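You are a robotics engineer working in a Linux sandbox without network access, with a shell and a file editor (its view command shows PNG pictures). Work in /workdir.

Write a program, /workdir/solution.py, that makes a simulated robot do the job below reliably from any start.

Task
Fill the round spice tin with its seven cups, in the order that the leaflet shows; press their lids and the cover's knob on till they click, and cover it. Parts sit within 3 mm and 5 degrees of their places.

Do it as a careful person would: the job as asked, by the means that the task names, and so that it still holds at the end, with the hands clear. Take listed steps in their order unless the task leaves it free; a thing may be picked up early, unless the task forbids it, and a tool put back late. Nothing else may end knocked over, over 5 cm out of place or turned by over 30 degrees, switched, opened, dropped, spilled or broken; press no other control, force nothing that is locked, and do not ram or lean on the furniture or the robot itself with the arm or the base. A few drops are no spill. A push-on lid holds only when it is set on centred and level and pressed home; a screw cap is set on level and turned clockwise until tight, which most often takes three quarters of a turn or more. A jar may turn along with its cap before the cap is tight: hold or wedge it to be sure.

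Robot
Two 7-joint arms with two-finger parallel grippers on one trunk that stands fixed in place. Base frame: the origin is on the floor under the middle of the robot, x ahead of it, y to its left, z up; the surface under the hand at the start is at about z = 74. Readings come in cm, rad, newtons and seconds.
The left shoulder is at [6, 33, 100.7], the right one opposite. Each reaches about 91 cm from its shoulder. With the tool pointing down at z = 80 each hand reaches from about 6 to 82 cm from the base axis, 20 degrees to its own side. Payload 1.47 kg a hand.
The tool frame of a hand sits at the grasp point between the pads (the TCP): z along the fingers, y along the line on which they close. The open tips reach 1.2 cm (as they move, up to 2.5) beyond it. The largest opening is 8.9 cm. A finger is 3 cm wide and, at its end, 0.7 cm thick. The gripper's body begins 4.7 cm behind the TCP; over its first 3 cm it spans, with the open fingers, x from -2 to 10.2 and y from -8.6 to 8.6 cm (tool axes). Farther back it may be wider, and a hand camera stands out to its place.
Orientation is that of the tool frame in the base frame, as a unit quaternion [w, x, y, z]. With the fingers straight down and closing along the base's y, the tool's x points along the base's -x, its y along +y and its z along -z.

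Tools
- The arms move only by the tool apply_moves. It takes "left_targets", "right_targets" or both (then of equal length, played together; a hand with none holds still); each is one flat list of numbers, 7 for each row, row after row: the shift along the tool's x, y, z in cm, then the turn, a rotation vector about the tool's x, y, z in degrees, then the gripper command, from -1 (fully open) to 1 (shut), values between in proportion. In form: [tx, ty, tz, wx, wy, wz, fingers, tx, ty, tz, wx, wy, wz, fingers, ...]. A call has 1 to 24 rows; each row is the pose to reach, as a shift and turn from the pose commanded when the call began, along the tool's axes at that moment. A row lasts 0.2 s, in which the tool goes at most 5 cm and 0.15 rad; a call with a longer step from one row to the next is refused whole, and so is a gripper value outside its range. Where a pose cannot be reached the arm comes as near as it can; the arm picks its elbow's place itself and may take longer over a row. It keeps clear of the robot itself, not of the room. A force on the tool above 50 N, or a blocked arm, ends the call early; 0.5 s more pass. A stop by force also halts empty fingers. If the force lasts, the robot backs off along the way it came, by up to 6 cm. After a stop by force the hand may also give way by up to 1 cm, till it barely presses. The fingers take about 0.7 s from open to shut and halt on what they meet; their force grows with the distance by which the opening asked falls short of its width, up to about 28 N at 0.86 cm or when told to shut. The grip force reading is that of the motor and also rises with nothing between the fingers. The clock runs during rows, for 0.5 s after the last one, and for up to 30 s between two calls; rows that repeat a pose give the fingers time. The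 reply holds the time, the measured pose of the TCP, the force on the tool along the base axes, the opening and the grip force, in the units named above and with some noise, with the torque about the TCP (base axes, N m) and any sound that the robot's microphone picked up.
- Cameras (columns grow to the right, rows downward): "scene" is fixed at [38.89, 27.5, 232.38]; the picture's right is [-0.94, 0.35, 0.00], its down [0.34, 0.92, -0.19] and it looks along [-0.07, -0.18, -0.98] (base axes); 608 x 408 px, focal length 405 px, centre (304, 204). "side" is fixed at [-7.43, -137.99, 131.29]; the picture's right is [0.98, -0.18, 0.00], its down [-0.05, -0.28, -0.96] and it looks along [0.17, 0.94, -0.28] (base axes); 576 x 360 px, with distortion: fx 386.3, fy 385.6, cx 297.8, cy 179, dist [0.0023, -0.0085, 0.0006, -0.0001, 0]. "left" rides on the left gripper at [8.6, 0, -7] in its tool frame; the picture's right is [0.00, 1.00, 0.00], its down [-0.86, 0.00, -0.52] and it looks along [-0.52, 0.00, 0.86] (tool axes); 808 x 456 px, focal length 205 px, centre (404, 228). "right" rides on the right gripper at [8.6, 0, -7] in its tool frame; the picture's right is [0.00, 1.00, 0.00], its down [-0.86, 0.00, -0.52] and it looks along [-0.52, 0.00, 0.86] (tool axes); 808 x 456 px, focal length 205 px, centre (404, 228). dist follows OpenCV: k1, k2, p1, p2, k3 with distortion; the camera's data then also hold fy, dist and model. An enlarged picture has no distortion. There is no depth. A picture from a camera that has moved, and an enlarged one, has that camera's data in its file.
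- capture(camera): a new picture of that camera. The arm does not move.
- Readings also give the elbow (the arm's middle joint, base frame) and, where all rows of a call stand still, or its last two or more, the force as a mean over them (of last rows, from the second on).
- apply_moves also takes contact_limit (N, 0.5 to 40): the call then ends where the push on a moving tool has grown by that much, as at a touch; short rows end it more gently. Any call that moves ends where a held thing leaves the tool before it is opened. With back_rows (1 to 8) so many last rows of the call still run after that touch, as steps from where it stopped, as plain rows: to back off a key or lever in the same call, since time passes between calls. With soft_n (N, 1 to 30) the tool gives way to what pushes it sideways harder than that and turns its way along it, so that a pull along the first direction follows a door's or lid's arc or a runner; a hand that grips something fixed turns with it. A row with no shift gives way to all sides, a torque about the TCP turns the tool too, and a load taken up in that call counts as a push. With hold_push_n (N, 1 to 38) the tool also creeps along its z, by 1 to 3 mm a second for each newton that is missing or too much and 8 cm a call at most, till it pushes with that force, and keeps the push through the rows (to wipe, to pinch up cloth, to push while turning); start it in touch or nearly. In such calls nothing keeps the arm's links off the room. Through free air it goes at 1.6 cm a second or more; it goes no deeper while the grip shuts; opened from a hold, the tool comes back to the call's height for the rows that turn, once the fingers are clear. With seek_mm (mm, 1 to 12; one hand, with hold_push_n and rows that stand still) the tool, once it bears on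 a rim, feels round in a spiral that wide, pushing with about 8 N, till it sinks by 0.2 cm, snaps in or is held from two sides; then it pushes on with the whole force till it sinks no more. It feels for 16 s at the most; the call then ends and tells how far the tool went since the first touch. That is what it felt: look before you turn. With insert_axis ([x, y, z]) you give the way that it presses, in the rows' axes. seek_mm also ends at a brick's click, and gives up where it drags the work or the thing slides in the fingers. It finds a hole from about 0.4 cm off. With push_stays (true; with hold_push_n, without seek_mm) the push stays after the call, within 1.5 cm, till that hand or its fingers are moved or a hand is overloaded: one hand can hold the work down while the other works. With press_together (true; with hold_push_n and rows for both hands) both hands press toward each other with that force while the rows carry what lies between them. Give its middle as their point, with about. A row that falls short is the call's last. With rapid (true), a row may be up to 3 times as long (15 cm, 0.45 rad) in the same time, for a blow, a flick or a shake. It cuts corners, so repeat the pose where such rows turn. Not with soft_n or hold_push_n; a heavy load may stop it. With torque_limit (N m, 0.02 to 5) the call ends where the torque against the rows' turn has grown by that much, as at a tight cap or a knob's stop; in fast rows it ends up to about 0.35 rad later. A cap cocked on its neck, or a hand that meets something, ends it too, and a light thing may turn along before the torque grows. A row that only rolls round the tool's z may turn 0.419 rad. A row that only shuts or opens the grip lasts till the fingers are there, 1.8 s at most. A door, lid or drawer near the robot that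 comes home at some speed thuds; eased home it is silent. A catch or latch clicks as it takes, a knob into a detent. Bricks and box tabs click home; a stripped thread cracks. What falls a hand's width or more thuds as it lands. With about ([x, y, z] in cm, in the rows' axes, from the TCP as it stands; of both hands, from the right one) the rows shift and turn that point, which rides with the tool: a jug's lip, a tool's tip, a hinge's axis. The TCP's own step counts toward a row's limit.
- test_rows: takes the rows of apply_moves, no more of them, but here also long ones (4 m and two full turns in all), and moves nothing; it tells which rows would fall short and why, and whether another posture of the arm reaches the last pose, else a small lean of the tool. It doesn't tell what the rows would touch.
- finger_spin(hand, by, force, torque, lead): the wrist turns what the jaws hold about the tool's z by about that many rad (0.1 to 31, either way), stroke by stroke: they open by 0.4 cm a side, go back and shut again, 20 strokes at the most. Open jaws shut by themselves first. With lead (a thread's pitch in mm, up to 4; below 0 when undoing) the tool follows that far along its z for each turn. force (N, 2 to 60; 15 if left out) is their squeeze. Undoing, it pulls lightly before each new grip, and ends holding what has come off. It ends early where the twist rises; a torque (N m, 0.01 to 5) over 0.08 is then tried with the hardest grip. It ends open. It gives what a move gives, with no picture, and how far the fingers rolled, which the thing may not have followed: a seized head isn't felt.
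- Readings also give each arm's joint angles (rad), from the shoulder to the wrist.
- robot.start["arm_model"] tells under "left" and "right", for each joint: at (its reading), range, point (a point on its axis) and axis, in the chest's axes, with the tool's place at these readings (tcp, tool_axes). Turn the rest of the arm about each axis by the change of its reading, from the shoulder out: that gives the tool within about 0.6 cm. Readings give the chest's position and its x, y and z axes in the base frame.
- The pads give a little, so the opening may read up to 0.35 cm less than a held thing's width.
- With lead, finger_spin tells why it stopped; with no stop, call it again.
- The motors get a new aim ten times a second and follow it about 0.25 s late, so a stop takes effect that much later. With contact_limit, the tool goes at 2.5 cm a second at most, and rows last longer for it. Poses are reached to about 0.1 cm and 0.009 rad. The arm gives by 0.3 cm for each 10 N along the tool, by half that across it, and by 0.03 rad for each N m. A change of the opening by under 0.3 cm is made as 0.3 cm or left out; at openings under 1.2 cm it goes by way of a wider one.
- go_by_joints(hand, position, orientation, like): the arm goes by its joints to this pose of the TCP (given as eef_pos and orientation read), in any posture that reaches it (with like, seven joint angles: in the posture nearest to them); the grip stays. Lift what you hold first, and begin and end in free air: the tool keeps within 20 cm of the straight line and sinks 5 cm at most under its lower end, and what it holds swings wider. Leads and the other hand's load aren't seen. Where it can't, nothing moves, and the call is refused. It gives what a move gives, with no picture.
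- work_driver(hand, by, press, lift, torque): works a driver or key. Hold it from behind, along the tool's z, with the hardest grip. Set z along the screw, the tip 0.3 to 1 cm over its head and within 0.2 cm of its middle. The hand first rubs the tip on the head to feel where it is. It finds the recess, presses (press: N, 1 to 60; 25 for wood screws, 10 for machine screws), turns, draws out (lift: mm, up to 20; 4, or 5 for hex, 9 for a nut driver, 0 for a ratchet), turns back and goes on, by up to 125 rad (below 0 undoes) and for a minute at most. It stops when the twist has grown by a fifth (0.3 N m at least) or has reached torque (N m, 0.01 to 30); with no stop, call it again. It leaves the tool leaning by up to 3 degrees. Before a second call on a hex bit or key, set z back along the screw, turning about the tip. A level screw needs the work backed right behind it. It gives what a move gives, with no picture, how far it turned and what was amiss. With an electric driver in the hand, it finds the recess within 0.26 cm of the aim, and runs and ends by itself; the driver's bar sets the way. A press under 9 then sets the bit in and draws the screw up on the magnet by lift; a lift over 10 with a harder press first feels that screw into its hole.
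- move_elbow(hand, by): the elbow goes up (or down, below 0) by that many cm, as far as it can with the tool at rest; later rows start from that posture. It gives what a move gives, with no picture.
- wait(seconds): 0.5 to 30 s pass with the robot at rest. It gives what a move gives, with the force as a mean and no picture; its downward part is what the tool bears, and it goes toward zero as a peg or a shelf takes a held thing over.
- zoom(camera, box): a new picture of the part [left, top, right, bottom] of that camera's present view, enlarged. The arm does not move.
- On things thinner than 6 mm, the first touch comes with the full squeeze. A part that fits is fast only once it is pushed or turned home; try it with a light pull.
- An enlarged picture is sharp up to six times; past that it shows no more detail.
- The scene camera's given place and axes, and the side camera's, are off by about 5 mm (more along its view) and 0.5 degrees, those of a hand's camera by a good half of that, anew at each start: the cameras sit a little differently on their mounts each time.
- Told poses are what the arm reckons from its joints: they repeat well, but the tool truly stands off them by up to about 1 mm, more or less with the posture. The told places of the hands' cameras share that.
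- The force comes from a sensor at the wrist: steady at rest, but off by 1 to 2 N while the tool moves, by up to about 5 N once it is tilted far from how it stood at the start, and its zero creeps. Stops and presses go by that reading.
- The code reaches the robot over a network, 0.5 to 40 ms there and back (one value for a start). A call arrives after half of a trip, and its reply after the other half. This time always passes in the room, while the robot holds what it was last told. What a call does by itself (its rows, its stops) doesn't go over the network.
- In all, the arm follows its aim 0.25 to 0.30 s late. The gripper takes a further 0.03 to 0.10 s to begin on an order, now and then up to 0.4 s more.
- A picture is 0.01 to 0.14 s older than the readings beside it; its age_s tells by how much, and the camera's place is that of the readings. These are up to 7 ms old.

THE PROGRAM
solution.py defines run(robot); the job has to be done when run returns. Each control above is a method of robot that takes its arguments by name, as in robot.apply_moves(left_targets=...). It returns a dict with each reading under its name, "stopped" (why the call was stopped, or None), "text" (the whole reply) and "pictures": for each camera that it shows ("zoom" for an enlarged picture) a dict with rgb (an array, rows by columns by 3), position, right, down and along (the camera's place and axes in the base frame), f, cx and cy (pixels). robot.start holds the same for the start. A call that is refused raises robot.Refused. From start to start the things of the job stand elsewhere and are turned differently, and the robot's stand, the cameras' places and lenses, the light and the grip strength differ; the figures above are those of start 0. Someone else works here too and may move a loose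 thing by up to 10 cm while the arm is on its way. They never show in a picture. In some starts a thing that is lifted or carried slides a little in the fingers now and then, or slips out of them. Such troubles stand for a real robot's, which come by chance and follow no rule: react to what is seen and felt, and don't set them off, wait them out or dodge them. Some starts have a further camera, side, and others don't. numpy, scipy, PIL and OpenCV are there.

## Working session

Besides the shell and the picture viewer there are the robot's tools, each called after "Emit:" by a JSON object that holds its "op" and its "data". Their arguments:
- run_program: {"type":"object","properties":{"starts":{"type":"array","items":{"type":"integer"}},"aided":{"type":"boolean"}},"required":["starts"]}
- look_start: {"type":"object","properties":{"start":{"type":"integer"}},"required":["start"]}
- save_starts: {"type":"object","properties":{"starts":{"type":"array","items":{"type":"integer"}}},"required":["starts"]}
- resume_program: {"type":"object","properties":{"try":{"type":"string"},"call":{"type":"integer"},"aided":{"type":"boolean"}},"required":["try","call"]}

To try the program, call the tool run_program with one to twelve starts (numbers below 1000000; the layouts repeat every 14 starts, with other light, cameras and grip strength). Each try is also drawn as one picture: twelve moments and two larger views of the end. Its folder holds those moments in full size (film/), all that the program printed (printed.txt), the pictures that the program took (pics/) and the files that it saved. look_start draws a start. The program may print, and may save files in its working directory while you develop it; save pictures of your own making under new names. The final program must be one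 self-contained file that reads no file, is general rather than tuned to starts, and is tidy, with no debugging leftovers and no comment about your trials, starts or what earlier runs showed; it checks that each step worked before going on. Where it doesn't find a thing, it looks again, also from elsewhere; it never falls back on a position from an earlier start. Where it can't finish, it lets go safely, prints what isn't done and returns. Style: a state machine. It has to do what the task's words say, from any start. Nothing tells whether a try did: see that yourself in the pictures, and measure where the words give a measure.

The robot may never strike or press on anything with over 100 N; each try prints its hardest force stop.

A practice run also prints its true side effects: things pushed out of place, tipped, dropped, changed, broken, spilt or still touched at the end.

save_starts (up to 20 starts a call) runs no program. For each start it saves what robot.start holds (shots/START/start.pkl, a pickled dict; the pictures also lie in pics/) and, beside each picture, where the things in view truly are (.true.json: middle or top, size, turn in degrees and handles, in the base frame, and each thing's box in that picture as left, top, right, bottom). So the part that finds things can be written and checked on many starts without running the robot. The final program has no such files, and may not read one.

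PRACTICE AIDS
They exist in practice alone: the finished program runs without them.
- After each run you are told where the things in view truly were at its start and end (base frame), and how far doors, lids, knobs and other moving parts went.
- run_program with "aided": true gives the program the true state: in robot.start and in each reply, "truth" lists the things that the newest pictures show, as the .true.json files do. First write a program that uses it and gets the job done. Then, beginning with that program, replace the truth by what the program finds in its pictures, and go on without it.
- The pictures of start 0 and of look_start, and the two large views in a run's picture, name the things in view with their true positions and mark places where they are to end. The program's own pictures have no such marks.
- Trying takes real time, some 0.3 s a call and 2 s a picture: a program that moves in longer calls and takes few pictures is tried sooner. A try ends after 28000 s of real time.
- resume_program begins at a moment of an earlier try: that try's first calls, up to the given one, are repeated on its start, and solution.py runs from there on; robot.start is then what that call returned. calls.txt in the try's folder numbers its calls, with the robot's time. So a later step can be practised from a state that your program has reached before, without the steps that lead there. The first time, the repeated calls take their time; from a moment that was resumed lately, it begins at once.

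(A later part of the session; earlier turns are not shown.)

```bash
cd /workdir && cat src/p4*.py src/p5*.py
```

```text
# ---------------------------------------------------------------------------------------------
# Pictures

SPOKES = 72


def circle(centre, radius, count):
    """Points on level circles round a centre (x, y, z); the last two axes are (angle, xyz)."""
    spokes = at_height(unit(np.arange(count) * 360 / count), 0.0)
    return np.asarray(centre)[..., None, :] + np.asarray(radius)[..., None, None] * spokes


def level_grid(low, high, cell, z):
    x, y = np.meshgrid(np.arange(low[0], high[0], cell), np.arange(low[1], high[1], cell), indexing="ij")
    return at_height(np.stack([x, y], -1), z)


def likeness(tints, name):
    """How like the named tint these are: 0 to 1."""
    tint = np.array(TINTS[name])
    spread = np.r_[0.5, [0.055 + 0.12 * length(tint[1:])] * 2]
    return np.exp(-0.5 * (((tints - tint) / spread) ** 2).sum(-1) ** 2 / 2)


class Sighting(namedtuple("Sighting", "kind name pixel score view")):
    """A thing on the table as one picture shows it."""

    @property
    def xy(self):
        return self.view.cast(self.pixel, TABLE + RINGS[self.kind].height)[:2]


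class View:
    """A hand camera's picture. Its place takes in what is known of the error of the camera's mount."""

    def __init__(self, picture, arm):
        self.arm = arm
        self.told_place = np.array(picture["position"])
        self.told_axes = Rotation.from_matrix(np.c_[picture["right"], picture["down"], picture["along"]]).as_matrix()
        self.focal, self.centre = picture["f"], np.array([picture["cx"], picture["cy"]]) - 0.5
        self.colour = np.log(cv2.GaussianBlur(np.float32(picture["rgb"]), (0, 0), 0.7) + 8)
        self.size = np.array(self.colour.shape[1::-1])
        red, green, blue = cv2.split(self.colour)
        chroma = cv2.GaussianBlur(cv2.merge([red - green, blue - green]), (0, 0), 1.3)
        self.tints = np.dstack([self.colour.mean(2), chroma])
        self.fingers = np.zeros(self.size[::-1], np.uint8)
        for side in (1, -1):
            corners = self.project(arm.pos + finger_points(arm.width) * [1, side, 1] @ arm.rot.T)
            cv2.fillConvexPoly(self.fingers, cv2.convexHull(np.int32(corners)), 255)

    def frame(self):
        """The camera's place, axes and focal length."""
        shift, turn, scale = np.split(self.arm.mount_error, [3, 6])
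        axes = self.told_axes @ cv2.Rodrigues(turn)[0]
        return self.told_place + self.told_axes @ shift, axes, self.focal * (1 + scale[0])

    def project(self, points):
        place, axes, focal = self.frame()
        local = (points - place) @ axes
        return self.centre + focal * local[..., :2] / np.maximum(local[..., 2:], 0.01)

    def cast(self, pixels, z):
        """Where the rays of these pixels meet the level z."""
        place, axes, focal = self.frame()
        rays = at_height((pixels - self.centre) / focal, 1.0) @ axes.T
        return place + rays * ((z - place[2]) / np.minimum(rays[..., 2], -0.01))[..., None]

    def shows(self, points, margin=3):
        pixels = self.project(points)
        return ((pixels > margin) & (pixels < self.size - margin)).all(-1)

    def slant(self, point):
        """How far from straight down the camera looks at a point, as a slope."""
        return length((point - self.told_place)[:2]) / (self.told_place - point)[2]

    def sample(self, points, image):
        """The image's values at a two-dimensional array of points."""
        pixels = np.clip(self.project(points), -10, 2000).astype(np.float32)
        return cv2.remap(image, pixels, None, cv2.INTER_LINEAR, borderMode=cv2.BORDER_REPLICATE)

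    def tint(self, centre, radii):
        """The tints, against the table's, on circles round a point: (radius, angle, tint)."""
        return self.sample(circle(centre, np.array(radii), 36), self.tints) - self.arm.table_tint

    def round_spots(self, ring, low, high):
        """The points between two corners round which the picture's edges run in a circle like this ring."""
        cell = 0.15 if ring.radius < 5 else 0.3
        z = TABLE + ring.height
        corners = self.cast(self.size * [[0, 0], [0, 1], [1, 0], [1, 1]], z)[:, :2]
        low = np.maximum(low, corners.min(0)) - ring.radius
        high = np.minimum(high, corners.max(0)) + ring.radius
        if (high - low).min() < 2 * ring.radius:
            return []
        grid = level_grid(low, high, cell, z)
        colour = self.sample(grid, self.colour)
        dx, dy = (cv2.Sobel(colour, cv2.CV_32F, *order, scale=1 / 8) for order in ((0, 1), (1, 0)))
        xx, yy, xy = (cv2.GaussianBlur(t.mean(2), (0, 0), 0.8) for t in (dx * dx, dy * dy, dx * dy))
        weight = np.float32(self.shows(grid)) / (xx + yy + 0.035 ** 2)
        span = np.arange(-int(ring.radius / cell) - 3, int(ring.radius / cell) + 4)
        spokes = span[:, None] + 1j * span
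        band = np.exp(-0.5 * ((abs(spokes) - ring.radius / cell) / 0.8) ** 2)
        kernel = band / band.sum() * np.exp(2j * np.angle(spokes))
        roundness = (cv2.filter2D((xx - yy) * weight, -1, np.float32(kernel.real))
                     + cv2.filter2D(2 * xy * weight, -1, np.float32(kernel.imag)))
        return grid[(roundness > 0.35) & (roundness == cv2.dilate(roundness, np.ones((9, 9))))]

    def clear(self, points):
        """Whether each of an array of points is in the picture and not behind a finger."""
        return self.shows(points) & (self.sample(points, self.fingers) == 0)

    def bared(self, foot, ring, rings):
        """For each spoke of one of a thing's rings, whether no higher ring hides it."""
        pixels = self.project(circle(foot + ring.height * UP, ring.radius, SPOKES))
        return np.all([(length((self.cast(pixels, foot[2] + height) - foot)[:, :2]) > radius) | (height <= ring.height)
                       for radius, height, _ in rings], 0)

    def edge(self, foot, ring, band, rings):
        """The pixels of the strongest edge within a band round one of a thing's rings, spoke by spoke."""
        centre = foot + ring.height * UP
        step = length(centre - self.told_place) / self.focal / 3
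        points = circle(centre, ring.radius + np.arange(-band, band, step), SPOKES)
        slope = gaussian_filter1d(self.sample(points, self.colour), 2.5, axis=0, order=1, mode="nearest")
        strength = ring.contrast * slope.mean(2) if ring.contrast else length(slope) / 1.7
        best = strength.argmax(0), np.arange(SPOKES)
        good = (best[0] > 1) & (best[0] < len(points) - 2) & (strength[best] > 0.008)
        return self.project(points[best][good & self.clear(points).all(0) & self.bared(foot, ring, rings)])

    def outline(self, feet, rings, reach=0.2):
        """For each of some places close together, how well a thing's rings there would follow the picture's edges."""
        feet, score = np.atleast_2d(feet), 0.0
        for ring in rings:
            points = circle(feet[:, None] + ring.height * UP, ring.radius + np.array([-reach, 0, reach]), SPOKES)
            colours = self.sample(points.reshape(-1, SPOKES, 3), self.colour)
            inner, on, outer = colours.reshape(points.shape).swapaxes(0, 1)
            if ring.contrast:
                across = np.maximum(0, 1.7 * ring.contrast * (outer - inner).mean(-1))
            else:
                across = np.maximum(length(outer - on), length(on - inner))
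            along = length(on - np.roll(on, 2, 1))
            seen = self.clear(points[:, 1]) & self.bared(feet.mean(0), ring, rings)
            score += (across / (across + along + 0.15) * seen).mean(1)
        return score

    def search(self, feet, rings, likelihoods=1.0):
        """Of many places, the one where a thing's outline best suits the picture."""
        feet = feet.reshape(-1, 3)
        return feet[(likelihoods * self.outline(feet, rings, 0.1)).argmax()]

    def fit(self, foot, rings, bands, spread=(2, 2, 0.001, 0.15), swell=0.0):
        """Refine where a thing is from the edges of its outline. Its swell is by what share it looks too large;
        the spread tells how far x, y, z and swell may be off. Returns foot, swell and the share of a ring found."""
        eye, start = self.frame()[0], np.r_[foot, swell]
        guess, share = start, 0.0
        for band in bands:
            sized = [ring._replace(radius=ring.radius * (1 + guess[3])) for ring in rings]
            edges = [self.edge(guess[:3], ring, band, sized) for ring in sized]
            if sum(map(len, edges)) < 12:
                return start[:3], swell, 0.0
            slopes = (self.cast(np.vstack(edges), eye[2] - 1) - eye)[:, :2]
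            radii, heights, _ = np.repeat(rings, [len(edge) for edge in edges], 0).T

            def gaps(values):
                points = eye[:2] + slopes * (eye[2] - values[2] - heights)[:, None]
                return length(points - values[:2]) - radii * (1 + values[3])

            guess = least_squares(lambda v: np.r_[0.4 * np.arcsinh(gaps(v) * 6 / band), (v - start) / spread],
                                  guess, xtol=1e-6).x
            share = (abs(gaps(guess)) < 0.1).sum() / SPOKES
        return guess[:3], guess[3], share

    def appraise(self, kind, centre):
        """What a round spot shows, if it is of this kind, and how much it looks the part: 0 to 1."""
        if kind == "cup":
            inside, outside = self.tint(centre, [0.5, 1.0, 1.4, 1.8]), self.tint(centre, [2.8, 3.0])
            scores = {name: likeness(inside, name).mean() - likeness(outside, name).mean() for name in SPICES}
            return max(scores.items(), key=lambda item: item[1])
        if kind == "lid":
            window, ring, outside = (likeness(self.tint(centre, r), "white") for r in ([1.5], [2.15], [3.4]))
            return kind, ring.mean() - 0.35 * window.mean() - 0.7 * outside.mean()
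        if kind == "knob":
            inside, outside = self.tint(centre, [0.2, 0.6, 1.0]), self.tint(centre, [2.0])
            return kind, likeness(inside, "black").mean() * min(1, 1.6 * likeness(outside, "table").mean())
        inside = self.tint(centre, np.linspace(2, 8, 25))
        steel = ((inside[..., 0] > -0.1) & (abs(inside[..., 1] - 0.07) < 0.15)).mean()
        plain = np.exp(-(np.abs(np.diff(inside[..., 0], axis=0)).mean() / 0.03) ** 2)
        return kind, steel * plain if kind == "cover" else min(1, 2 * steel) * (1 - plain)

    def sightings(self, kinds, low=WORK_AREA[0], high=WORK_AREA[1]):
        """The things of these kinds that the picture shows on the table."""
        found = []
        for kind in kinds:
            ring = RINGS[kind]
            for spot in self.round_spots(ring, low, high):
                if self.appraise(kind, spot)[1] > 0.2:
                    foot, swell, share = self.fit(at_height(spot, TABLE), [ring], (0.45, 0.2))
                    centre = foot + ring.height * UP
                    name, score = self.appraise(kind, centre)
                    score *= min(1, share / 0.55) * np.exp(-(swell * ring.radius / 0.3) ** 2)
                    if score > 0.25:
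                        found.append(Sighting(kind, name, self.project(centre), score, self))
        return found


# ---------------------------------------------------------------------------------------------
# What is on the table

def table_tint(views):
    """The tint of the table, which fills most of the work area, in one camera's pictures."""
    grid = level_grid([32, -40], [80, 40], 0.5, TABLE)
    return np.median(np.vstack([view.sample(grid, view.tints)[view.shows(grid)] for view in views]), 0)


def group(sightings, tolerance):
    """Sightings grouped by the thing that they show, the best of each group first."""
    groups = []
    for sighting in sorted(sightings, key=lambda s: -s.score):
        for members in groups:
            if members[0].name == sighting.name and length(middle(members) - sighting.xy) < tolerance:
                if all(s.view is not sighting.view for s in members):
                    members.append(sighting)
                break
        else:
            groups.append([sighting])
    return groups


def certainty(sightings):
    """How sure a group of sightings is: 0 to 3."""
    return sum(s.score for s in sightings[:3])


def middle(sightings):
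    return np.average([s.xy for s in sightings], axis=0, weights=[s.score for s in sightings])


def identify(sightings, wanted, tolerance):
    """The surest groups of sightings that fit a list of names, with no two things in one place.
    The large things go first, so what lies in the tin is not taken to be on the table."""
    chosen, wanted = [], list(wanted)
    for members in sorted(group(sightings, tolerance), key=lambda g: (RINGS[g[0].kind].radius < 5, -certainty(g))):
        place, radius = middle(members), RINGS[members[0].kind].radius
        apart = all(length(place - middle(other)) > radius + RINGS[other[0].kind].radius for other in chosen)
        if certainty(members) > 1 and apart and members[0].name in wanted:
            wanted.remove(members[0].name)
            chosen.append(members)
    return chosen


def calibrate(arms, groups):
    """Find the errors of the cameras' mounts that make the sightings of each thing agree."""

    def misfit(errors):
        for arm, error in zip(arms, errors.reshape(len(arms), -1)):
            arm.mount_error = error * MOUNT_SPREAD
        misses = [errors]
        for members in groups:
            places, weights = np.array([s.xy for s in members]), np.array([s.score for s in members])
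            misses.append(np.ravel((places - np.average(places, 0, weights)) * weights[:, None] / 0.05))
        return np.concatenate(misses)

    misfit(least_squares(misfit, np.zeros(len(MOUNT_SPREAD) * len(arms)), loss="soft_l1").x)


def shape_match(kind, grid, axes, views):
    """For each direction of a thing's axis and each point of a grid on the table, how well the pictures suit
    the thing being there so. Level cuts through it are compared with where they agree on its colour."""
    profile, radius, offsets = PROFILES[kind], BODIES[kind][0][0], grid[:55, :55] - grid[27, 27]
    match = np.zeros((len(axes), *grid.shape[:2]), np.float32)
    for height in radius * np.array([1, 1.45, 1.7, 1.9]):
        points, colour, count = grid + height * UP, 0.0, 0.1
        for view in views:
            tints, shown = view.sample(points, view.tints) - view.arm.table_tint, view.shows(points)
            colour += shown * (np.clip(tints[..., 0], -0.2, 0.5) / 0.7 if kind == "cup" else likeness(tints, "black"))
            count += shown
        for i, axis in enumerate(axes):
            cut = offsets if axis[2] else offsets + (height - radius) * UP
            along, out = cut @ axis, length(np.cross(cut, axis))
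            depth = np.max([np.min([r - out, along - low, high - along], 0) for r, low, high in profile], 0)
            inner, outer = (np.maximum(side * depth, 0) * np.exp(-(depth / 0.25) ** 2) for side in (1, -1))
            match[i] += cv2.filter2D(np.float32(colour / count), -1, inner / inner.sum() - outer / outer.sum()) / 4
    return match


def spice_votes(foot, yaw, views):
    """Above zero if this end of a lying cup shows spice; below zero if it mirrors the table, as the bottom does."""
    radius, _, end = PROFILES["cup"][0]
    axis, steps = at_height(unit(yaw), 0.0), np.linspace(-0.8, 0.8, 3)[:, None]
    points = foot + end * axis + (radius + 0.3 + steps[:, None]) * UP + steps * np.cross(axis, UP)
    votes = 0.0
    for view in views:
        ray = view.told_place - points[1, 1]
        tint = np.median(view.sample(points, view.tints), (0, 1)) - view.arm.table_tint
        votes += view.shows(points).all() * max(0, ray @ axis / length(ray) - 0.1) * np.sign(length(tint[1:]) - 0.08)
    return votes


@dataclass(eq=False)
class Thing:
    kind: str
    name: str
    foot: np.ndarray        # the middle of its underside
    base: object = None     # what it has been set on or in
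    seated: bool = False    # whether it is known to sit right there
    fast: bool = False      # whether it has clicked there
    tipped: bool = False    # whether it lies on its side, with its top toward yaw
    yaw: float = 0.0        # how it is turned, if that shows
    swell: float = 0.0      # by what share it last looked too large

    @property
    def xy(self):
        return self.foot[:2]

    @property
    def body(self):
        return BODIES["tipped " + self.kind if self.tipped else self.kind]

    @property
    def hold(self):
        return HOLDS["tipped " + self.kind if self.tipped else self.kind]

    @property
    def top(self):
        return self.foot + self.body[-1][1] * UP

    @property
    def done(self):
        return self.kind == "tin" or self.fast or self.seated and not FITS[self.kind].click

    def note_click(self):
        self.seated, self.fast, self.foot = True, True, self.foot - FITS[self.kind].click * UP


class Scene:
    """The things of the job, and a height map of everything else."""

    CELL = 0.4
    LEVELS = np.array([0, 1.5, 3, 4.5, 6, 7.5, 9, 10.5, 12, 14, 17])

    def __init__(self, things, views):
        self.things = things
        self.tin, self.cover = self.named("tin"), self.named("cover")
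        grid = level_grid(*WORK_AREA, self.CELL, TABLE)
        shown, clear = np.zeros((2, len(self.LEVELS), *grid.shape[:2]))
        for view in views:
            mask = self.open_table(view)
            for level, height in enumerate(self.LEVELS):
                points = grid + height * UP
                inside = view.shows(points)
                shown[level] += inside
                clear[level] += inside & (view.sample(points, mask) > 200)
        free = clear > 0
        bare = cv2.morphologyEx(np.uint8(clear[0] > 0.3 * shown[0]), cv2.MORPH_CLOSE, np.ones((3, 3)))
        self.bare = self.CELL * cv2.distanceTransform(bare, cv2.DIST_L2, 5)
        before_table = np.cumsum(self.bare > 2, 0) == 0
        free[0] = (bare > 0) | before_table & (grid[..., 0] < 38) & (abs(grid[..., 1]) < 42)
        self.room = np.array([self.CELL * cv2.distanceTransform(np.uint8(layer), cv2.DIST_L2, 5) - self.CELL
                              for layer in np.logical_or.accumulate(free)])

    def named(self, name):
        return next(thing for thing in self.things if thing.name == name)

    def carried_by(self, base):
        return [thing for thing in self.things if thing.base is base]

    def open_table(self, view):
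        """A mask of the picture: where it shows bare table or a thing of the job."""
        tints = cv2.GaussianBlur(view.tints, (0, 0), 1.2) - view.arm.table_tint
        table = (length(tints[..., 1:]) < 0.06) & (tints[..., 0] < 0.5) & (tints[..., 0] > -1.1)
        mask = cv2.morphologyEx(np.uint8(table) * 255, cv2.MORPH_OPEN, np.ones((5, 5)))
        for thing in self.things:
            radius, top = thing.body[0][0] + 0.8, max(RINGS[thing.kind].height, thing.body[0][1])
            outline = circle(thing.foot + np.outer([0, top], UP), radius, 24).reshape(-1, 3)
            if view.shows(outline, -60).any():
                cv2.fillConvexPoly(mask, cv2.convexHull(np.int32(np.clip(view.project(outline), -5000, 5000))), 255)
        return mask

    def cells(self, points):
        index = np.int32((points[..., :2] - WORK_AREA[0]) / self.CELL + 0.5)
        return tuple(np.moveaxis(np.clip(index, 0, np.array(self.bare.shape) - 1), -1, 0))

    def clearance(self, points, radii, ignore=()):
        """For each set of balls (the last axis but one), the gap to the nearest obstacle."""
        z = points[..., 2] - radii
        level = np.maximum(np.searchsorted(self.LEVELS, z - TABLE - 0.3) - 1, 0)
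        gap = self.room[(level, *self.cells(points))] - radii
        for thing in self.things:
            if thing in ignore:
                continue
            out, over = length(points[..., :2] - thing.xy), points[..., 2] - thing.foot[2]
            faces = [(out - radius, over - top) for radius, top in thing.body]
            if thing.kind == "tin":
                faces.append((abs(out - RINGS["tin"].radius + 0.1) - 0.1, over - RINGS["tin"].height))
            for beside, above in faces:
                apart = np.hypot(np.maximum(beside, 0), np.maximum(above, 0)) + np.minimum(np.maximum(beside, above), 0)
                gap = np.minimum(gap, apart - radii)
        return gap.min(-1)

    def find_tipped(self, thing, views, missing):
        """See whether a thing lies on its side: where it was sighted or, if it is missing, where the table was bare."""
        grid, yaws = level_grid(*WORK_AREA, 0.15, TABLE), np.arange(0, 360, 5)
        if thing in missing:
            likely = (self.bare[self.cells(grid)] > 0) & (self.clearance(grid[:, :, None], np.zeros(1), missing) > 0.5)
        else:
            likely = length(grid - thing.foot) < 2
        match = likely * shape_match(thing.kind, grid, [*at_height(unit(yaws), 0.0), UP], views)
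        best, x, y = np.unravel_index(match.argmax(), match.shape)
        thing.tipped = bool(best < len(yaws) and match.max() > 0.25)
        if thing.tipped:
            thing.foot, thing.yaw = grid[x, y], yaws[best]
            if thing.kind == "cup":
                thing.yaw = max(thing.yaw, thing.yaw + 180, key=lambda yaw: spice_votes(thing.foot, yaw, views))

    def well(self, spice, xy=None, yaw=None):
        xy, yaw = self.tin.xy if xy is None else xy, self.tin.yaw if yaw is None else yaw
        return xy if LEAFLET[spice] is None else xy + WELL_PITCH * unit(yaw + LEAFLET[spice])

    def seat(self, thing, base):
        """Where a thing's foot is when it is on its base."""
        return np.r_[self.well(thing.name) if thing.kind == "cup" else base.xy, base.foot[2] + FITS[thing.kind].rest]

    def shift(self, thing, xy):
        """Note a thing's new place; what it carries goes with it."""
        thing.foot = at_height(xy, thing.foot[2])
        for part in self.carried_by(thing):
            self.shift(part, self.seat(part, thing))

    def tin_circles(self, xy, yaw):
        """For each spice, the circle that shows on top of its place, as (foot, ring), if the tin stands so."""
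        for spice in LEAFLET:
            cup = self.named(spice)
            top = (self.carried_by(cup) or [cup])[0] if cup.base else self.tin
            yield at_height(self.well(spice, xy, yaw), top.foot[2]), RINGS[top.kind] if cup.base else WELL

    def measure_tin(self, view):
        """Find the tin's place and turn from its rim and its wells. Returns whether the picture bore them out."""
        rim, _, share = view.fit(self.tin.foot, OUTLINES["tin"], (0.8, 0.3))
        if share < 0.3:
            return False
        yaws = self.tin.yaw + np.arange(-30, 30, 1.5)
        yaw = yaws[sum(view.outline(feet, [ring]) for feet, ring in self.tin_circles(rim[:2], yaws)).argmax()]
        for band in (0.35, 0.25):
            edges = [view.cast(view.edge(foot, ring, band, [ring]), foot[2] + ring.height)
                     for foot, ring in self.tin_circles(rim[:2], yaw)]

            def gaps(values):
                pairs = zip(edges, self.tin_circles(rim[:2], values[0]))
                return np.hstack([length((edge - foot)[:, :2]) - ring.radius for edge, (foot, ring) in pairs] + [0])

            yaw = least_squares(gaps, [yaw], loss="cauchy", f_scale=0.1).x[0]
        if (abs(gaps([yaw])) < 0.15).sum() < 80:
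            return False
        self.tin.yaw = yaw
        self.shift(self.tin, rim)
        return True

    def measure(self, thing, view):
        """Measure a thing anew in a picture from close by. Returns how far that is from where it was thought
        to be. A picture that only grazes the thing bears it out, but does not place it."""
        before = thing.xy
        if thing is self.tin:
            found = self.measure_tin(view)
        else:
            rings = OUTLINES[thing.kind]
            foot = view.search(level_grid(before - 0.96, before + 1, 0.08, thing.foot[2]), rings)
            foot, thing.swell, share = view.fit(foot, rings, (0.22, 0.15))
            found = share > 0.25 and abs(thing.swell) < 0.02 + 0.2 / rings[0].radius
            if found and view.slant(thing.top) < 2:
                self.shift(thing, foot)
        if not found:
            raise Trouble(f"the {thing.name} is not to be seen where it was")
        return length(thing.xy - before)

    def confirm(self, thing, view):
        """Make sure from a picture that a thing sits where it was put."""
        self.measure(thing, view)
        if thing.base and length(thing.xy - self.seat(thing, thing.base)[:2]) > 0.45:
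            raise Trouble(f"the {thing.name} is not in its place")
        thing.seated = thing.base is not None
```

```bash
cd /workdir && cat src/p6*.py
```

```text
# ---------------------------------------------------------------------------------------------
# Planning: which arm takes a thing, at what attitude, and along which way

LEANS = np.array([-32, -25, -18, -12, -6, 0, 6, 12, 18, 25, 32, 40, 48, 55])
ROLLS = np.arange(-140, 141, 7)
DETOURS = ((7, 0), (0, 8), (14, 3), (7, 12), (22, 12))    # how far to draw in toward the shoulder, and to rise

# The ways to take a tipped thing, the best first: the hand's yaw against the thing's, and by how much the hand then
# changes its lean. A right angle stands the thing up; with none it only goes where there is more room.
TIPPED_WAYS = ((0, 90), (180, -90), (0, 0), (180, 0), (90, 0), (-90, 0))

# The arm, its two poses, the room for its open fingers, and the spot of the table if the thing only goes there.
Transfer = namedtuple("Transfer", "arm pick place room spot")


def finger_tip(opening):
    """How far the finger tips reach beyond the TCP; they swing on links."""
    return np.sqrt(5.5 ** 2 - (opening / 2 - 0.89) ** 2) - 3.0


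def finger_points(opening):
    """Points on one finger, in the tool's frame."""
    half, tip = opening / 2, finger_tip(opening)
    pad = [(x, half + y, tip - z) for x in (-1.5, -0.75, 0, 0.75, 1.5) for y in (0, 0.7) for z in np.arange(0, 4, 0.65)]
    rib = [(x, half + 1.3, tip - z) for x in (-0.75, 0, 0.75) for z in np.arange(0.8, 4, 0.65)]
    return np.array(pad + rib)


def gripper_balls(opening):
    """The gripper as balls in the tool's frame: rows of (x, y, z, radius)."""
    half, tip = opening / 2, finger_tip(opening)
    knuckle = [(0, half + y, tip - z, r) for y, z, r in ((1.0, 4.8, 1.5), (2.1, 6.3, 1.9), (3.2, 7.8, 2.1))]
    body = [(0, 3, -7.2, 2.7), (-1, 2, -10.5, 4.2)]
    half_hand = np.vstack([np.pad(finger_points(opening), ((0, 0), (0, 1))), knuckle, body])
    camera_and_wrist = [(8.6, 0, -7, 2.1), (5.5, 0, -7, 1.8), (0, 0, -16, 5.5), (0, 0, -23, 6)]
    return np.vstack([half_hand, half_hand * [1, -1, 1, 1], camera_and_wrist])


def load_balls(thing, grip, lean):
    """The underside of a held thing as balls in the tool's frame; grip is where its foot is in that frame."""
    if thing.tipped:
        return [[0, 0, finger_tip(thing.hold.width), thing.body[0][0] + 0.7]]
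    points = circle(np.zeros(3), thing.body[0][0] * np.array([0.6, 1]), 24).reshape(-1, 3)
    return np.c_[grip + points @ attitude(0, lean), np.zeros(len(points))]


def grasp_poses(hold, foot, yaw, lean):
    """The poses in which the gripper holds a thing whose foot is at this point."""
    yaw, lean = np.broadcast_arrays(np.atleast_1d(yaw), lean)
    slope = np.maximum(np.sin(np.radians(abs(lean))), 1e-6)
    height = np.clip(hold.floor + 1.5 * slope, hold.low, hold.high)
    along_tip = np.sign(lean) * np.minimum(0, (height - hold.floor) / slope - 1.5)
    rot = attitude(yaw, lean)
    pos = foot + height[:, None] * UP - along_tip[:, None] * rot[..., 0] - finger_tip(hold.width) * rot[..., 2]
    return np.c_[pos, yaw, lean]


def lean_pairs(turn):
    """The indices of the leans, for pick and place, that differ by about this turn."""
    return np.argwhere(abs(LEANS - LEANS[:, None] - turn) <= 0.2 * abs(turn))


def raised(poses, foot):
    """The poses straight above these, at the height at which things are carried."""
    return poses + np.r_[0, 0, CARRY_HEIGHT - foot[2], 0, 0]


def lookout(poses, foot):
    """The raised poses, shifted so that the camera sees past the fingers to what is below."""
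    poses = raised(poses, foot)
    poses[..., :2] -= (2 + 0.11 * poses[..., 4:]) * unit(poses[..., 3])
    return poses


class Planner:
    def __init__(self, arms):
        self.arms, self.scene = arms, None

    def other(self, arm):
        return next(other for other in self.arms if other is not arm)

    def clearance(self, arm, poses, joints, balls, ignore=()):
        """For each pose, the gap between the arm and the nearest obstacle or the resting arm."""
        points = poses[:, None, :3] + balls[:, :3] @ attitude(poses[:, 3], poses[:, 4]).transpose(0, 2, 1)
        _, _, places, axes = arm.forward(joints)
        points = np.concatenate([points, places[:, [5]] + np.array([[-5], [5]]) * axes[:, [5]]], 1)
        radii = np.r_[balls[:, 3], 4.5, 4.5]
        gap = (length(points[..., :2] - self.other(arm).rest_pose[:2]) - radii).min(1) - 13
        return np.minimum(gap, self.scene.clearance(points, radii, ignore)) if self.scene else gap

    def stances(self, arm, thing, foot, hold, room, yaw=None):
        """For each lean, the best pose in which an arm holds a thing at a place, and its merit (-inf for none)."""
        rolls = ROLLS if yaw is None else [wrap(yaw - arm.heading(foot))]
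        lean, roll = (grid.ravel() for grid in np.meshgrid(LEANS, rolls, indexing="ij"))
        poses = grasp_poses(hold, foot, arm.heading(foot) + roll, lean)
        merit = np.full(len(poses), -np.inf)
        tried = np.flatnonzero((arm.reach(poses) < 92) & (abs(roll * lean) < np.where(lean < 0, 4200, 2800)))
        balls, ignore = gripper_balls(hold.width + room), [thing, *self.scene.carried_by(thing)]
        for stage, least in ((poses, 0.15), (lookout(poses, foot), 0.6), (raised(poses, foot), 0.6)):
            if len(tried):
                joints, reached = arm.solve(stage[tried])
                gap = self.clearance(arm, stage[tried], joints, balls, ignore)
                if stage is poses:
                    merit[tried] = 2 * np.sqrt(np.clip(gap, 0, 1.5)) - 0.002 * abs(roll[tried])
                merit[tried] -= np.maximum([0.9, 0.5] - joints[:, [3, 5]], 0) @ [0.5, 0.8]
                good = reached & (gap > least)
                merit[tried[~good]], tried = -np.inf, tried[good]
        best = merit.reshape(len(LEANS), -1).argmax(1) + len(rolls) * np.arange(len(LEANS))
        return poses[best], merit[best] - 0.015 * abs(LEANS) - 0.2 * (LEANS < 0)

    def press_stance(self, thing):
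        """The arm and the pose for pressing on a thing's top with shut fingers."""
        options = [(arm, *self.stances(arm, thing, thing.top, HOLDS["top"], 0)) for arm in self.arms]
        arm, poses, merit = max(options, key=lambda option: (option[2] - 0.03 * abs(LEANS)).max())
        if not np.isfinite(merit).any():
            raise Trouble(f"no clear way to press the {thing.name}")
        return arm, poses[(merit - 0.03 * abs(LEANS)).argmax()]

    def transfer(self, thing, goal):
        """How to take a thing to its goal. If no arm can do that in one go, or if the thing sits there badly
        or has tipped over, how to take it to a free spot of the table."""
        hold = thing.hold
        places = {arm: self.stances(arm, thing, goal, HOLDS[thing.kind], LEAST_ROOM) for arm in self.arms}
        ways = [(thing.yaw + yaw, turn) for yaw, turn in TIPPED_WAYS] if thing.tipped else [(None, 0)]
        for (yaw, turn), room in product(ways, (hold.room, LEAST_ROOM)):
            picks = {arm: self.stances(arm, thing, thing.foot, hold, room, yaw) for arm in self.arms}
            pair = None if thing.base or thing.tipped else self.best_pair(thing, goal, picks, places, turn)
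            if pair:
                return Transfer(*pair, room, None)
            for spot in self.spots(thing, picks, places, turn)[:12]:
                stops = {arm: self.stances(arm, thing, spot, hold, hold.room) for arm in self.arms}
                pair = self.best_pair(thing, spot, picks, stops, turn)
                if pair:
                    return Transfer(*pair, room, spot)
        raise Trouble(f"no clear way to move the {thing.name}")

    def best_pair(self, thing, goal, picks, places, turn):
        """The best pick and place by one arm whose leans differ by this turn."""
        options = [(picks[arm][1][i] + places[arm][1][j] + 0.06 * abs(LEANS[j] - LEANS[i]),
                    arm, picks[arm][0][i], places[arm][0][j]) for arm in picks for i, j in lean_pairs(turn)]
        for merit, arm, pick, place in sorted(options, key=lambda option: -option[0]):
            ends = raised(pick, thing.foot), lookout(place, goal)
            grip = (thing.foot - pick[:3]) @ attitude(*pick[3:])
            if np.isfinite(merit) and self.route(arm, *ends, thing.hold.width, thing, grip) is not None:
                return arm, pick, place
        return None

    def spots(self, thing, picks, places, turn):
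        """Free spots of the table for a thing, the best first, given the stances in which each arm can bring
        it and take it on."""
        hold, radius = thing.hold, thing.body[0][0]
        spots = level_grid([30, -40], [84, 60], 2.5, TABLE).reshape(-1, 3)
        room = np.minimum(self.scene.bare[self.scene.cells(spots)] - 2,
                          self.scene.clearance(spots[:, None] + 0.5 * UP, np.zeros(1), [thing])) - radius
        spots, room = spots[room > 1.2], room[room > 1.2]
        brought, taken = np.zeros((2, len(spots)), bool)
        for arm in self.arms:
            arrivals = [LEANS[j] for i, j in lean_pairs(turn) if np.isfinite(picks[arm][1][i])]
            for lean, brings, takes in zip(LEANS, np.isin(LEANS, arrivals), np.isfinite(places[arm][1])):
                if brings or takes and 0 <= lean < 20:
                    poses = grasp_poses(hold, spots, arm.heading(spots) - 0.4 * arm.side * lean, lean)
                    reached = (arm.solve(raised(poses, spots[0]))[1] & (arm.reach(spots) > 34 + 0.5 * lean)
                               & (arm.side * spots[:, 1] > -12))
                    brought, taken = brought | reached & brings, taken | reached & takes
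        stretch = np.max([arm.reach(spots) for arm in self.arms], 0)
        merit = 100 * taken + 5 * np.minimum(room, 4) - 0.5 * np.maximum(stretch, 55) - 0.1 * length(spots - thing.foot)
        if thing.tipped:
            merit += 2 * np.minimum(length(spots - self.scene.tin.foot), 26)
            brought &= (length(spots - thing.foot) > 6) | (turn != 0)
        return spots[brought][np.argsort(-merit[brought])]

    def route(self, arm, start, goal, opening, held=None, grip=None):
        """Close-set poses from a start to a goal, clear of everything, or None. A cup is kept upright."""
        ends = np.array([start, goal], float)
        balls, ignore = gripper_balls(opening), []
        if held:
            balls, ignore = np.vstack([balls, load_balls(held, grip, start[4])]), [held, *self.scene.carried_by(held)]
        ways = [[]]
        for share in (1,) if held and held.kind in ("cup", "cover") else (1, 0.5):
            for back, up in DETOURS:
                vias = ends * [1, 1, 1, 1, share] + np.c_[-back * unit(arm.heading(ends)), [[up, 0, 0]] * 2]
                ways += [vias[:1], vias[1:], vias]
        for vias in ways:
            poses = arm.sweep([ends[0], *vias, ends[1]])
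            joints, reached = arm.solve(poses)
            if reached[1:].all() and (abs(np.diff(joints, axis=0)) < 0.9).all():
                gap = self.clearance(arm, poses, joints, balls, ignore)
                if gap.min() > min(1.2, gap[0], gap[-1]) - 0.1:
                    return poses
        return None
```

```bash
cd /workdir && cat src/p7*.py; cat tmp/build.sh; cat tmp/tail.py; cat tmp/m1.py
```

```text
# ---------------------------------------------------------------------------------------------
# The job

# The poses from which the left hand looks over the table; the right hand's mirror them. The second tour is
# for when the first has missed something, or the job is stuck.
TOURS = (
    [(50, 18, 112, -140, 0), (52, 27, 110, -80, 0), (42, 25, 108, 0, 10), (60, 26, 108, 20, 20), (62, 10, 108, -15, 28),
     (46, 6, 96, 0, 0), (54, 10, 96, -150, 0)],
    [(36, 8, 102, -90, 10), (40, 8, 112, -60, 0), (40, 22, 110, 60, 10), (56, 20, 108, 50, 20), (64, 22, 104, -20, 30),
     (66, 0, 104, -50, 28)],
)
PATIENCE = 10


class Job:
    """A state machine: each state does one step, checks it, and returns the state to follow.

    survey > choose > look > approach > grasp > carry > aim > set_down > release > check > choose ... > finish
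             choose > press > check

    A step that goes wrong leads to recover, which puts down what is held and starts from a new survey.
    A part that does not sit right or does not click is taken back to the table and set on anew.
    """

    def __init__(self, robot):
        self.robot, self.arms = robot, [Arm(robot, "left"), Arm(robot, "right")]
        self.planner = Planner(self.arms)
        names = [*LEAFLET, *["lid"] * len(LEAFLET), "knob", "cover", "tin"]
        self.things = [Thing("cup" if name in SPICES else name, name, np.zeros(3)) for name in names]
        self.scene = self.arm = self.thing = self.base = self.plan = None
        self.grip = None    # from the TCP to the foot of the held thing, in the tool's frame
        self.attempt = 0    # how often the present state has come round since a part was last done

    def run(self):
        state, visits = self.begin, []
        while state:
            visits.append((state, self.undone()))
            self.attempt = visits.count(visits[-1])
            state = state if self.attempt <= PATIENCE else self.give_up
            try:
                state = state()
            except (Trouble, self.robot.Refused) as trouble:
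                print(f"In {state.__name__}: {trouble}.")
                state = None if state == self.give_up else self.recover
        print("Not done: " + ", ".join(self.undone()) + "." if self.undone() else "The tin is filled and covered.")

    # Helpers

    def undone(self):
        return [thing.name for thing in self.things if not thing.done]

    def travel(self, arm, goal):
        """Take an arm through free air to a pose, with the other arm out of the way."""
        other = self.planner.other(arm)
        if not other.resting and goal is not arm.rest_pose:
            self.travel(other, other.rest_pose)
        held = self.thing if self.grip is not None and arm is self.arm else None
        poses = self.planner.route(arm, arm.pose, goal, arm.width, held, self.grip)
        if poses is None:
            raise Trouble(f"no clear way for the {arm.name} arm")
        arm.follow(poses)

    def park(self):
        for arm in self.arms:
            if not arm.resting:
                self.travel(arm, arm.rest_pose)

    def rise(self):
        """Go straight up until the finger tips, and what they hold, are at the height for carrying."""
        arm = self.arm
        under_tips = arm.pos + finger_tip(arm.width) * arm.rot[:, 2] - 1.3 * UP
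        lowest = under_tips if self.grip is None else self.held_foot()
        if lowest[2] < CARRY_HEIGHT - 0.3 and not arm.move(arm.aim + (CARRY_HEIGHT - lowest[2]) * UP):
            raise Trouble(arm.hindrance)

    def descend(self, z, step):
        self.arm.lower(z, step)
        if self.arm.pos[2] > z + 0.3:
            raise Trouble(f"something is in the way of the fingers at the {self.thing.name}")

    def let_go(self):
        if self.arm.opening == 0:
            self.arm.move(opening=self.arm.width + LEAST_ROOM)
        self.grip = None
        self.rise()

    def held_foot(self):
        return self.arm.pos + self.arm.rot @ self.grip

    def check_grip(self):
        if abs(self.arm.width - self.thing.hold.width + 0.06) > (0.9 if self.thing.tipped else 0.35):
            raise Trouble(f"the fingers do not hold the {self.thing.name}")

    def goal(self):
        return self.scene.seat(self.thing, self.base) if self.plan.spot is None else self.plan.spot

    # States

    def begin(self):
        """Turn the hands so that their cameras face outward."""
        for self.arm in self.arms:
            self.arm.go([38, 22 * self.arm.side, 108, 0, 0])
        return self.survey

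    def survey(self):
        """Look over the table with both hands, and find whatever has not been put in place yet."""
        loose = sorted((thing for thing in self.things if not thing.seated), key=lambda thing: thing.base is not None)
        names, views = [thing.name for thing in loose], []
        for tour in TOURS:
            for arm in self.arms:
                self.arm = arm
                for pose in tour:
                    self.travel(arm, np.array(pose) * [1, arm.side, 1, arm.side, 1])
                    if arm.opening < FULLY_OPEN - 0.5:
                        arm.move(opening=FULLY_OPEN)
                    views.append(arm.look(FAR_BOX))
                if arm.table_tint is None:
                    arm.table_tint = table_tint([view for view in views if view.arm is arm])
            sightings = [sighting for view in views for sighting in view.sightings(RINGS)]
            for tolerance in (1.6, 0.5) if self.scene is None else ():
                groups = identify(sightings, names, tolerance)
                calibrate(self.arms, [members for members in groups if members[0].kind in ("cup", "lid")])
            groups = identify(sightings, names, 0.7)
            if len(groups) == len(names) and self.attempt < 3 and not any(thing.tipped for thing in loose):
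                break
        for members in groups:
            thing = next(thing for thing in loose if thing.name == members[0].name)
            loose.remove(thing)
            thing.foot, thing.base = at_height(middle(members), TABLE), None
            thing.tipped = thing.tipped and certainty(members) < 2.8
            if thing.tipped:
                self.scene.find_tipped(thing, views, [])
        missing = [thing for thing in loose if not thing.base]
        for i, thing in enumerate(missing):
            if self.scene and thing.kind in PROFILES:
                self.scene.find_tipped(thing, views, missing[i:])
            if not thing.tipped:
                raise Trouble(f"cannot find the {thing.name}")
        scene = self.scene = self.planner.scene = Scene(self.things, views)
        scene.shift(scene.cover, scene.cover.xy)
        if not any(scene.measure_tin(view) for view in sorted(views, key=lambda view: view.slant(scene.tin.foot))):
            raise Trouble("cannot make out the tin's wells")
        return self.choose

    def choose(self):
        """Pick the next part: the cups in the leaflet's order, then each lid, the knob, and the cover."""
        scene = self.scene
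        cups = [scene.named(spice) for spice in LEAFLET]
        lids = [thing for thing in self.things if thing.kind == "lid" and not thing.base]
        steps = [(cup, scene.tin) for cup in cups] + [((scene.carried_by(cup) or lids).pop(0), cup) for cup in cups]
        for self.thing, self.base in steps + [(scene.named("knob"), scene.cover), (scene.cover, scene.tin)]:
            if not self.thing.seated:
                self.plan = self.planner.transfer(self.thing, scene.seat(self.thing, self.base))
                self.arm = self.plan.arm
                return self.straddle if self.thing.tipped else self.look
            if not self.thing.done:
                return self.press
        return self.finish

    def look(self):
        """Measure the part from close by. The cover will hide the tin, so the tin is measured beforehand."""
        thing, arm = self.thing, self.arm
        if thing is self.scene.cover and self.plan.spot is None:
            self.travel(arm, lookout(self.plan.place, self.goal()))
            self.scene.measure(self.base, arm.look(WIDE_BOX))
        self.travel(arm, lookout(self.plan.pick, thing.foot))
        return self.choose if self.scene.measure(thing, arm.look(WIDE_BOX)) > 0.8 else self.approach

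    def approach(self):
        """Bring the open fingers down round the part, looking just above it and again when there."""
        thing, arm, hold = self.thing, self.arm, self.thing.hold
        pick = grasp_poses(hold, thing.foot, arm.yaw, arm.lean)[0]
        arm.move(raised(pick, thing.foot)[:3], opening=hold.width + self.plan.room, rest=3)
        for z, step in ((pick[2] + 3, 0.3), (pick[2], 0.15)):
            self.descend(z, step)
            if self.scene.measure(thing, arm.look(WIDE_BOX if thing is self.scene.cover else CLOSE_BOX)) > 0.6:
                raise Trouble(f"the {thing.name} has moved")
            arm.nudge(at_height(grasp_poses(hold, thing.foot, arm.yaw, arm.lean)[0], z))
        return self.grasp

    def straddle(self):
        """Bring the open fingers down round a part that lies on its side."""
        thing, arm, pick = self.thing, self.arm, self.plan.pick
        self.travel(arm, raised(pick, thing.foot))
        arm.move(opening=thing.hold.width + self.plan.room, rest=3)
        self.descend(pick[2], 0.15)
        return self.grasp

    def grasp(self):
        thing, arm = self.thing, self.arm
        arm.move(opening=0)
        self.check_grip()
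        self.grip = (thing.foot - arm.pos) @ arm.rot * [1, 0, 1]
        self.rise()
        return self.carry

    def carry(self):
        self.travel(self.arm, lookout(self.plan.place, self.goal()))
        self.check_grip()
        return self.aim if self.plan.spot is None else self.put_aside

    def put_aside(self):
        """Set the part down on the table. If it had tipped over, a new survey tells how it stands now."""
        thing, arm, place = self.thing, self.arm, self.plan.place
        arm.move(at_height(place, arm.aim[2]))
        self.descend(place[2] + 2, 0.3)
        arm.lower(place[2] - 1, 0.1)
        thing.foot, thing.base = self.plan.spot, None
        self.let_go()
        arm.move(lookout(place, thing.foot)[:3])
        return self.survey if thing.tipped else self.check

    def aim(self):
        """Measure what takes the part, and how the part now lies in the fingers: it may have slid down."""
        thing, arm = self.thing, self.arm
        view = arm.look(WIDE_BOX)
        if thing is not self.scene.cover and self.scene.measure(self.base, view) > 0.8:
            raise Trouble(f"the {self.base.name} has moved")
        if thing is not self.scene.cover:
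            view = arm.look(CLOSE_BOX)
        rings, grasped, slides = OUTLINES[thing.kind], self.held_foot(), np.arange(0, 1.6, 0.05)
        foot = view.search(grasped - np.outer(slides, UP), rings, 1 - 0.3 * slides)
        foot, _, share = view.fit(foot, rings, (0.22, 0.15), (0.07, 0.07, 0.5, 0.025), thing.swell)
        if share > 0.2:
            self.grip = (at_height(foot, min(foot[2], grasped[2])) - arm.pos) @ arm.rot * [1, 0, 1]
        return self.set_down

    def set_down(self):
        """Lower the part to its place. If it rests on a rim, feel for the place round about."""
        arm, fit = self.arm, FITS[self.thing.kind]
        depth = fit.entry - fit.rest
        seated = self.goal() - attitude(arm.yaw, arm.lean) @ self.grip
        hover, highest, arm.clicked = seated[2] + depth + 0.4, -np.inf, False
        arm.move(at_height(seated, arm.aim[2]))
        arm.lower(hover + 0.1, 0.3)
        for offset in feeling_pattern(1.3 * fit.play):
            if arm.pos[2] > hover + 0.5:
                break
            arm.nudge(at_height(seated[:2] + offset, hover))
            arm.lower(seated[2] - 1.5, 0.1)
            self.check_grip()
            if arm.pos[2] < max(seated[2] + 0.4 * depth, highest - 0.6 * depth):
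                return self.release
            highest = max(highest, arm.pos[2])
            arm.move(at_height(arm.aim, hover))
        raise Trouble(f"the {self.thing.name} does not go into its place")

    def release(self):
        thing, arm = self.thing, self.arm
        thing.foot, thing.base = at_height(self.held_foot(), self.goal()[2]), self.base
        if arm.clicked:
            thing.note_click()
        self.let_go()
        arm.move(lookout(self.plan.place, thing.foot)[:3])
        return self.check

    def check(self):
        """See that the part is in its place; if it does not seem so, look again from higher up."""
        thing, arm = self.thing, self.arm
        try:
            self.scene.confirm(thing, arm.look(WIDE_BOX))
        except Trouble:
            arm.move(arm.aim + 3 * UP)
            self.scene.confirm(thing, arm.look(WIDE_BOX))
        return self.choose

    def press(self):
        """Push on the part's top with shut fingers, harder and harder, until it clicks."""
        thing = self.thing
        self.arm, pose = self.planner.press_stance(thing)
        arm = self.arm
        self.travel(arm, lookout(pose, thing.top))
        self.scene.measure(thing, arm.look(WIDE_BOX))
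        pose = grasp_poses(HOLDS["top"], thing.top, arm.yaw, arm.lean)[0]
        arm.move(raised(pose, thing.top)[:3], opening=0, rest=5)
        arm.lower(pose[2] + 0.8, 0.3)
        arm.move(rest=3)
        idle, arm.clicked, thing.seated = arm.force, False, False
        arm.lower(pose[2] - 0.6, 0.12)
        touch, push = arm.pos, np.zeros(3)
        if abs(touch[2] - pose[2]) > 0.45:
            raise Trouble(f"the top of the {thing.name} is not at its height")
        while not arm.clicked and push[2] < HARDEST_PRESS and arm.pos[2] > touch[2] - 0.8:
            if not arm.move(arm.aim + np.r_[0.025 * push[:2], -0.3], step=0.15, rest=2):
                break
            push = arm.force - idle
        arm.move(touch + 0.2 * UP, step=0.3)
        if not arm.clicked:
            raise Trouble(f"the {thing.name} did not click")
        thing.note_click()
        self.rise()
        arm.move(lookout(pose, thing.top)[:3], opening=4)
        return self.check

    def finish(self):
        self.park()

    def recover(self):
        """Put back what is still held, and draw the hand up. What has fallen counts as tipped until it is seen
        to stand. Once the tin is covered there is nothing to survey."""
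        arm = self.arm
        if self.grip is not None and arm.width > self.thing.hold.width / 2:
            self.rise()
            self.travel(arm, raised(self.plan.pick, self.thing.foot))
            arm.lower(self.plan.pick[2] - 0.8, 0.2)
            if arm.pos[2] > self.plan.pick[2] + 1.5:
                raise Trouble(f"the {self.thing.name} cannot be put back")
        elif self.grip is not None:
            self.thing.tipped = self.thing.kind in PROFILES
        self.let_go()
        return self.choose if self.scene and self.scene.cover.base else self.survey

    def give_up(self):
        if self.grip is not None:
            self.arm.lower(self.arm.pos[2] - self.held_foot()[2] + TABLE - 0.5, 0.2)
        self.let_go()
        self.park()


def feeling_pattern(step):
    """Offsets from the middle outward, in rings."""
    return np.vstack([[0, 0]] + [ring * step * unit(np.arange(0, 360, 60 / ring)) for ring in (1, 2, 3)])


def run(robot):
    Job(robot).run()
cd /workdir; cat src/p*.py tmp/tail.py | sed "s/^FAULTS=()/FAULTS=($1)/" > solution.py; python3 -c "import ast;ast.parse(open('solution.py').read())"


# ---- debugging tail
import pickle,time as _time
FAULTS=()
np.set_printoptions(precision=2,suppress=True,linewidth=200)
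class Spy:
    def __init__(s,robot):
        s.r=robot;s.start=robot.start;s.Refused=robot.Refused;s.pics=[];s.log=open('log.txt','w');s.n=0;s.job=None;s.state='';s.clock=0
    def __getattr__(s,name):
        f=getattr(s.r,name)
        def call(**kw):
            s.n+=1;r=f(**kw);j=s.job
            if name=='zoom':
                a=next(a for a in j.arms if a.name==kw['camera']);p=dict(r['pictures']['zoom'])
                p['rgb']=cv2.imencode('.jpg',p['rgb'],[cv2.IMWRITE_JPEG_QUALITY,93,cv2.IMWRITE_JPEG_SAMPLING_FACTOR,cv2.IMWRITE_JPEG_SAMPLING_FACTOR_444])[1]
                s.pics.append(dict(p,call=s.n,arm=a.name,pos=a.pos,rot=a.rot,width=a.width,lean=a.lean,yaw=a.yaw,state=s.state,box=kw['box'],truth=r.get('truth'),mount=a.mount_error.copy(),tint=a.table_tint,
                    thing=j.things.index(j.thing) if j.thing else None,base=j.things.index(j.base) if j.base else None,grip=j.grip,
                    things=[(t.kind,t.name,t.foot.copy(),j.things.index(t.base) if t.base else None,t.fast,t.yaw) for t in j.things]))
                print(s.n,'zoom',kw['camera'],kw['box'],file=s.log)
            else:
                h=kw.get('hand') or ('left' if 'left_targets' in kw else 'right');s.clock=r['clock']
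                print(s.n,r['clock'],name[:5],h[0],r[h+'_eef_pos'],'f',r[h+'_ft_force'],'tq',r[h+'_wrist_torque'],'w',r[h+'_grip_width'],'q',np.round(r[h+'_joint angles'],1) if name[0]=='g' else '',(r['stopped'] or '')[:75],r.get('heard') or '','OUT' if 'out of reach' in r['text'] else '',file=s.log)
                if r.get('heard') and r.get('heard')!='snap': print(s.n,'heard',r['heard'])
            s.log.flush();return r
        return call
def _wrap(job,spy,name,faults):
    f=getattr(job,name)
    def g():
        spy.state=name;t=job.thing
        print('==',name,t and t.name,t and t.foot,file=spy.log)
        try:
            if t and (name,t.name) in faults and job.plan.spot is None:
                faults.remove((name,t.name));raise Trouble('injected')
            if t and (name,t.name,'quit') in faults: return job.give_up
            return f()
        except (Trouble,spy.Refused) as e:
            print('!!',e,file=spy.log);print(f'[call {spy.n}]',end=' ');raise
    g.__name__=name;setattr(job,name,g)
_fp=feeling_pattern;_fit=View.fit;_id=identify
def run(robot):
    global feeling_pattern,identify
    spy=Spy(robot);job=Job(spy);spy.job=job;faults=list(FAULTS)
    def feeling_pattern(*a):
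        for o in _fp(*a): print('   probe',o,file=spy.log);yield o
    def fit(self,foot,rings,bands,*a):
        r=_fit(self,foot,rings,bands,*a)
        if bands!=(0.45,0.2): print('   fit',spy.state,[k for k in OUTLINES if OUTLINES[k]==rings][0],'share',round(r[2],2),'swell',round(r[1]*rings[0].radius,3),'slant',round(self.slant(foot),2),r[0],file=spy.log)
        return r
    View.fit=fit
    def identify(s,w,t):
        G=_id(s,w,t);print('   identify',t,len(G),len(w),sorted((round(float(sum(x.score for x in g[:3])),2),g[0].name) for g in G)[:3],file=spy.log);return G
    for n in 'begin survey choose look approach grasp carry aim set_down release check press finish recover give_up'.split(): _wrap(job,spy,n,faults)
    try: job.run()
    finally:
        for p in spy.pics:
            a=next(a for a in job.arms if a.name==p['arm']);p['tint'],p['mount']=a.table_tint,a.mount_error
        pickle.dump(spy.pics[:150],open('pics.pkl','wb'));pickle.dump(spy.pics[150:300],open('pics2.pkl','wb'));pickle.dump(spy.pics[300:450],open('pics3.pkl','wb'));spy.log.close();print('calls',spy.n,'clock',spy.clock)
exec(open('/workdir/tmp/common.py').read())
import multiprocessing as mp
def one(st):
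    rng=np.random.default_rng(st);out=[]
    sc,V,pl=runscene(f'020_start{st}',0)
    for n in [*LEAFLET,'knob']:
        t=sc.named(n);home=t.foot.copy();base=sc.tin if n!='knob' else sc.cover
        if n=='knob':
            for l,c in zip([x for x in sc.things if x.kind=='lid'],sc.things[:7]): l.base=c;l.foot=sc.seat(l,c)
        for rep in range(2):
            R,H=(2.3,2) if n!='knob' else (1.4,1.3)
            for k in range(200):
                t.tipped=True;t.yaw=rng.uniform(-180,180);t.foot=home+at_height(rng.normal(0,4,2),0)
                pts=t.foot+at_height(np.array([a*unit(t.yaw)+b*unit(t.yaw+90) for a in(-H,0,H) for b in (-R,0,R)]),0)+np.outer([R,.1,R]*3,UP)
                if sc.clearance(pts[None],np.zeros(9),[t])[0]>0 and sc.bare[sc.cells(t.foot)]>1.5: break
            s=f'{st} {n} {t.xy} {t.yaw:.0f}:';t0=time.time()
            for step in range(4):
                try: p=pl.transfer(t,sc.seat(t,base))
                except Trouble: s+=' FAIL';break
                s+=f' [{p.arm.name[0]} {wrap(p.pick[3]-t.yaw):.0f} {p.pick[4]:.0f}>{p.place[4]:.0f} r{p.room} {p.spot[:2]}]'
                a=p.arm;st0=a.rest_pose if a.side>0 else np.array(TOURS[1][-1])*[1,-1,1,-1,1]
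                r0=pl.route(a,st0,raised(p.pick,t.foot),8.8);r1=pl.route(a,raised(p.pick,t.foot),lookout(p.place,p.spot),4.6,t,None)
                t.foot=p.spot;r2=pl.route(a,lookout(p.place,p.spot),a.rest_pose if a.side<0 else TOURS[0][0],5.2)
                q=[9 if r is None else a.solve(r)[0][:,3].max() for r in (r0,r1,r2)]
                s+=f' q{np.array(q)}'+' ROUTE'*int(max(q)>2.7)
                t.foot=p.spot;t.yaw+=p.place[3]-p.pick[3]
                if p.pick[4]!=p.place[4]: break
            else: s+=' LOOP'
            out.append(s+f' {time.time()-t0:.0f}s')
        t.tipped=False;t.base=base;t.foot=sc.seat(t,base)
    return out
if __name__=='__main__':
    with mp.Pool() as P: R=sum(P.map(one,range(200,212)),[])
    open('/workdir/tmp/o.txt','w').write('\n'.join(R))
    print(len(R),'fail',sum('FAIL' in r for r in R),'direct',sum(r.count('>')==1 and 'FAIL' not in r for r in R));print('\n'.join(r for r in R if 'LOOP' in r or 'ROUTE' in r or r.count('>')>2))
```

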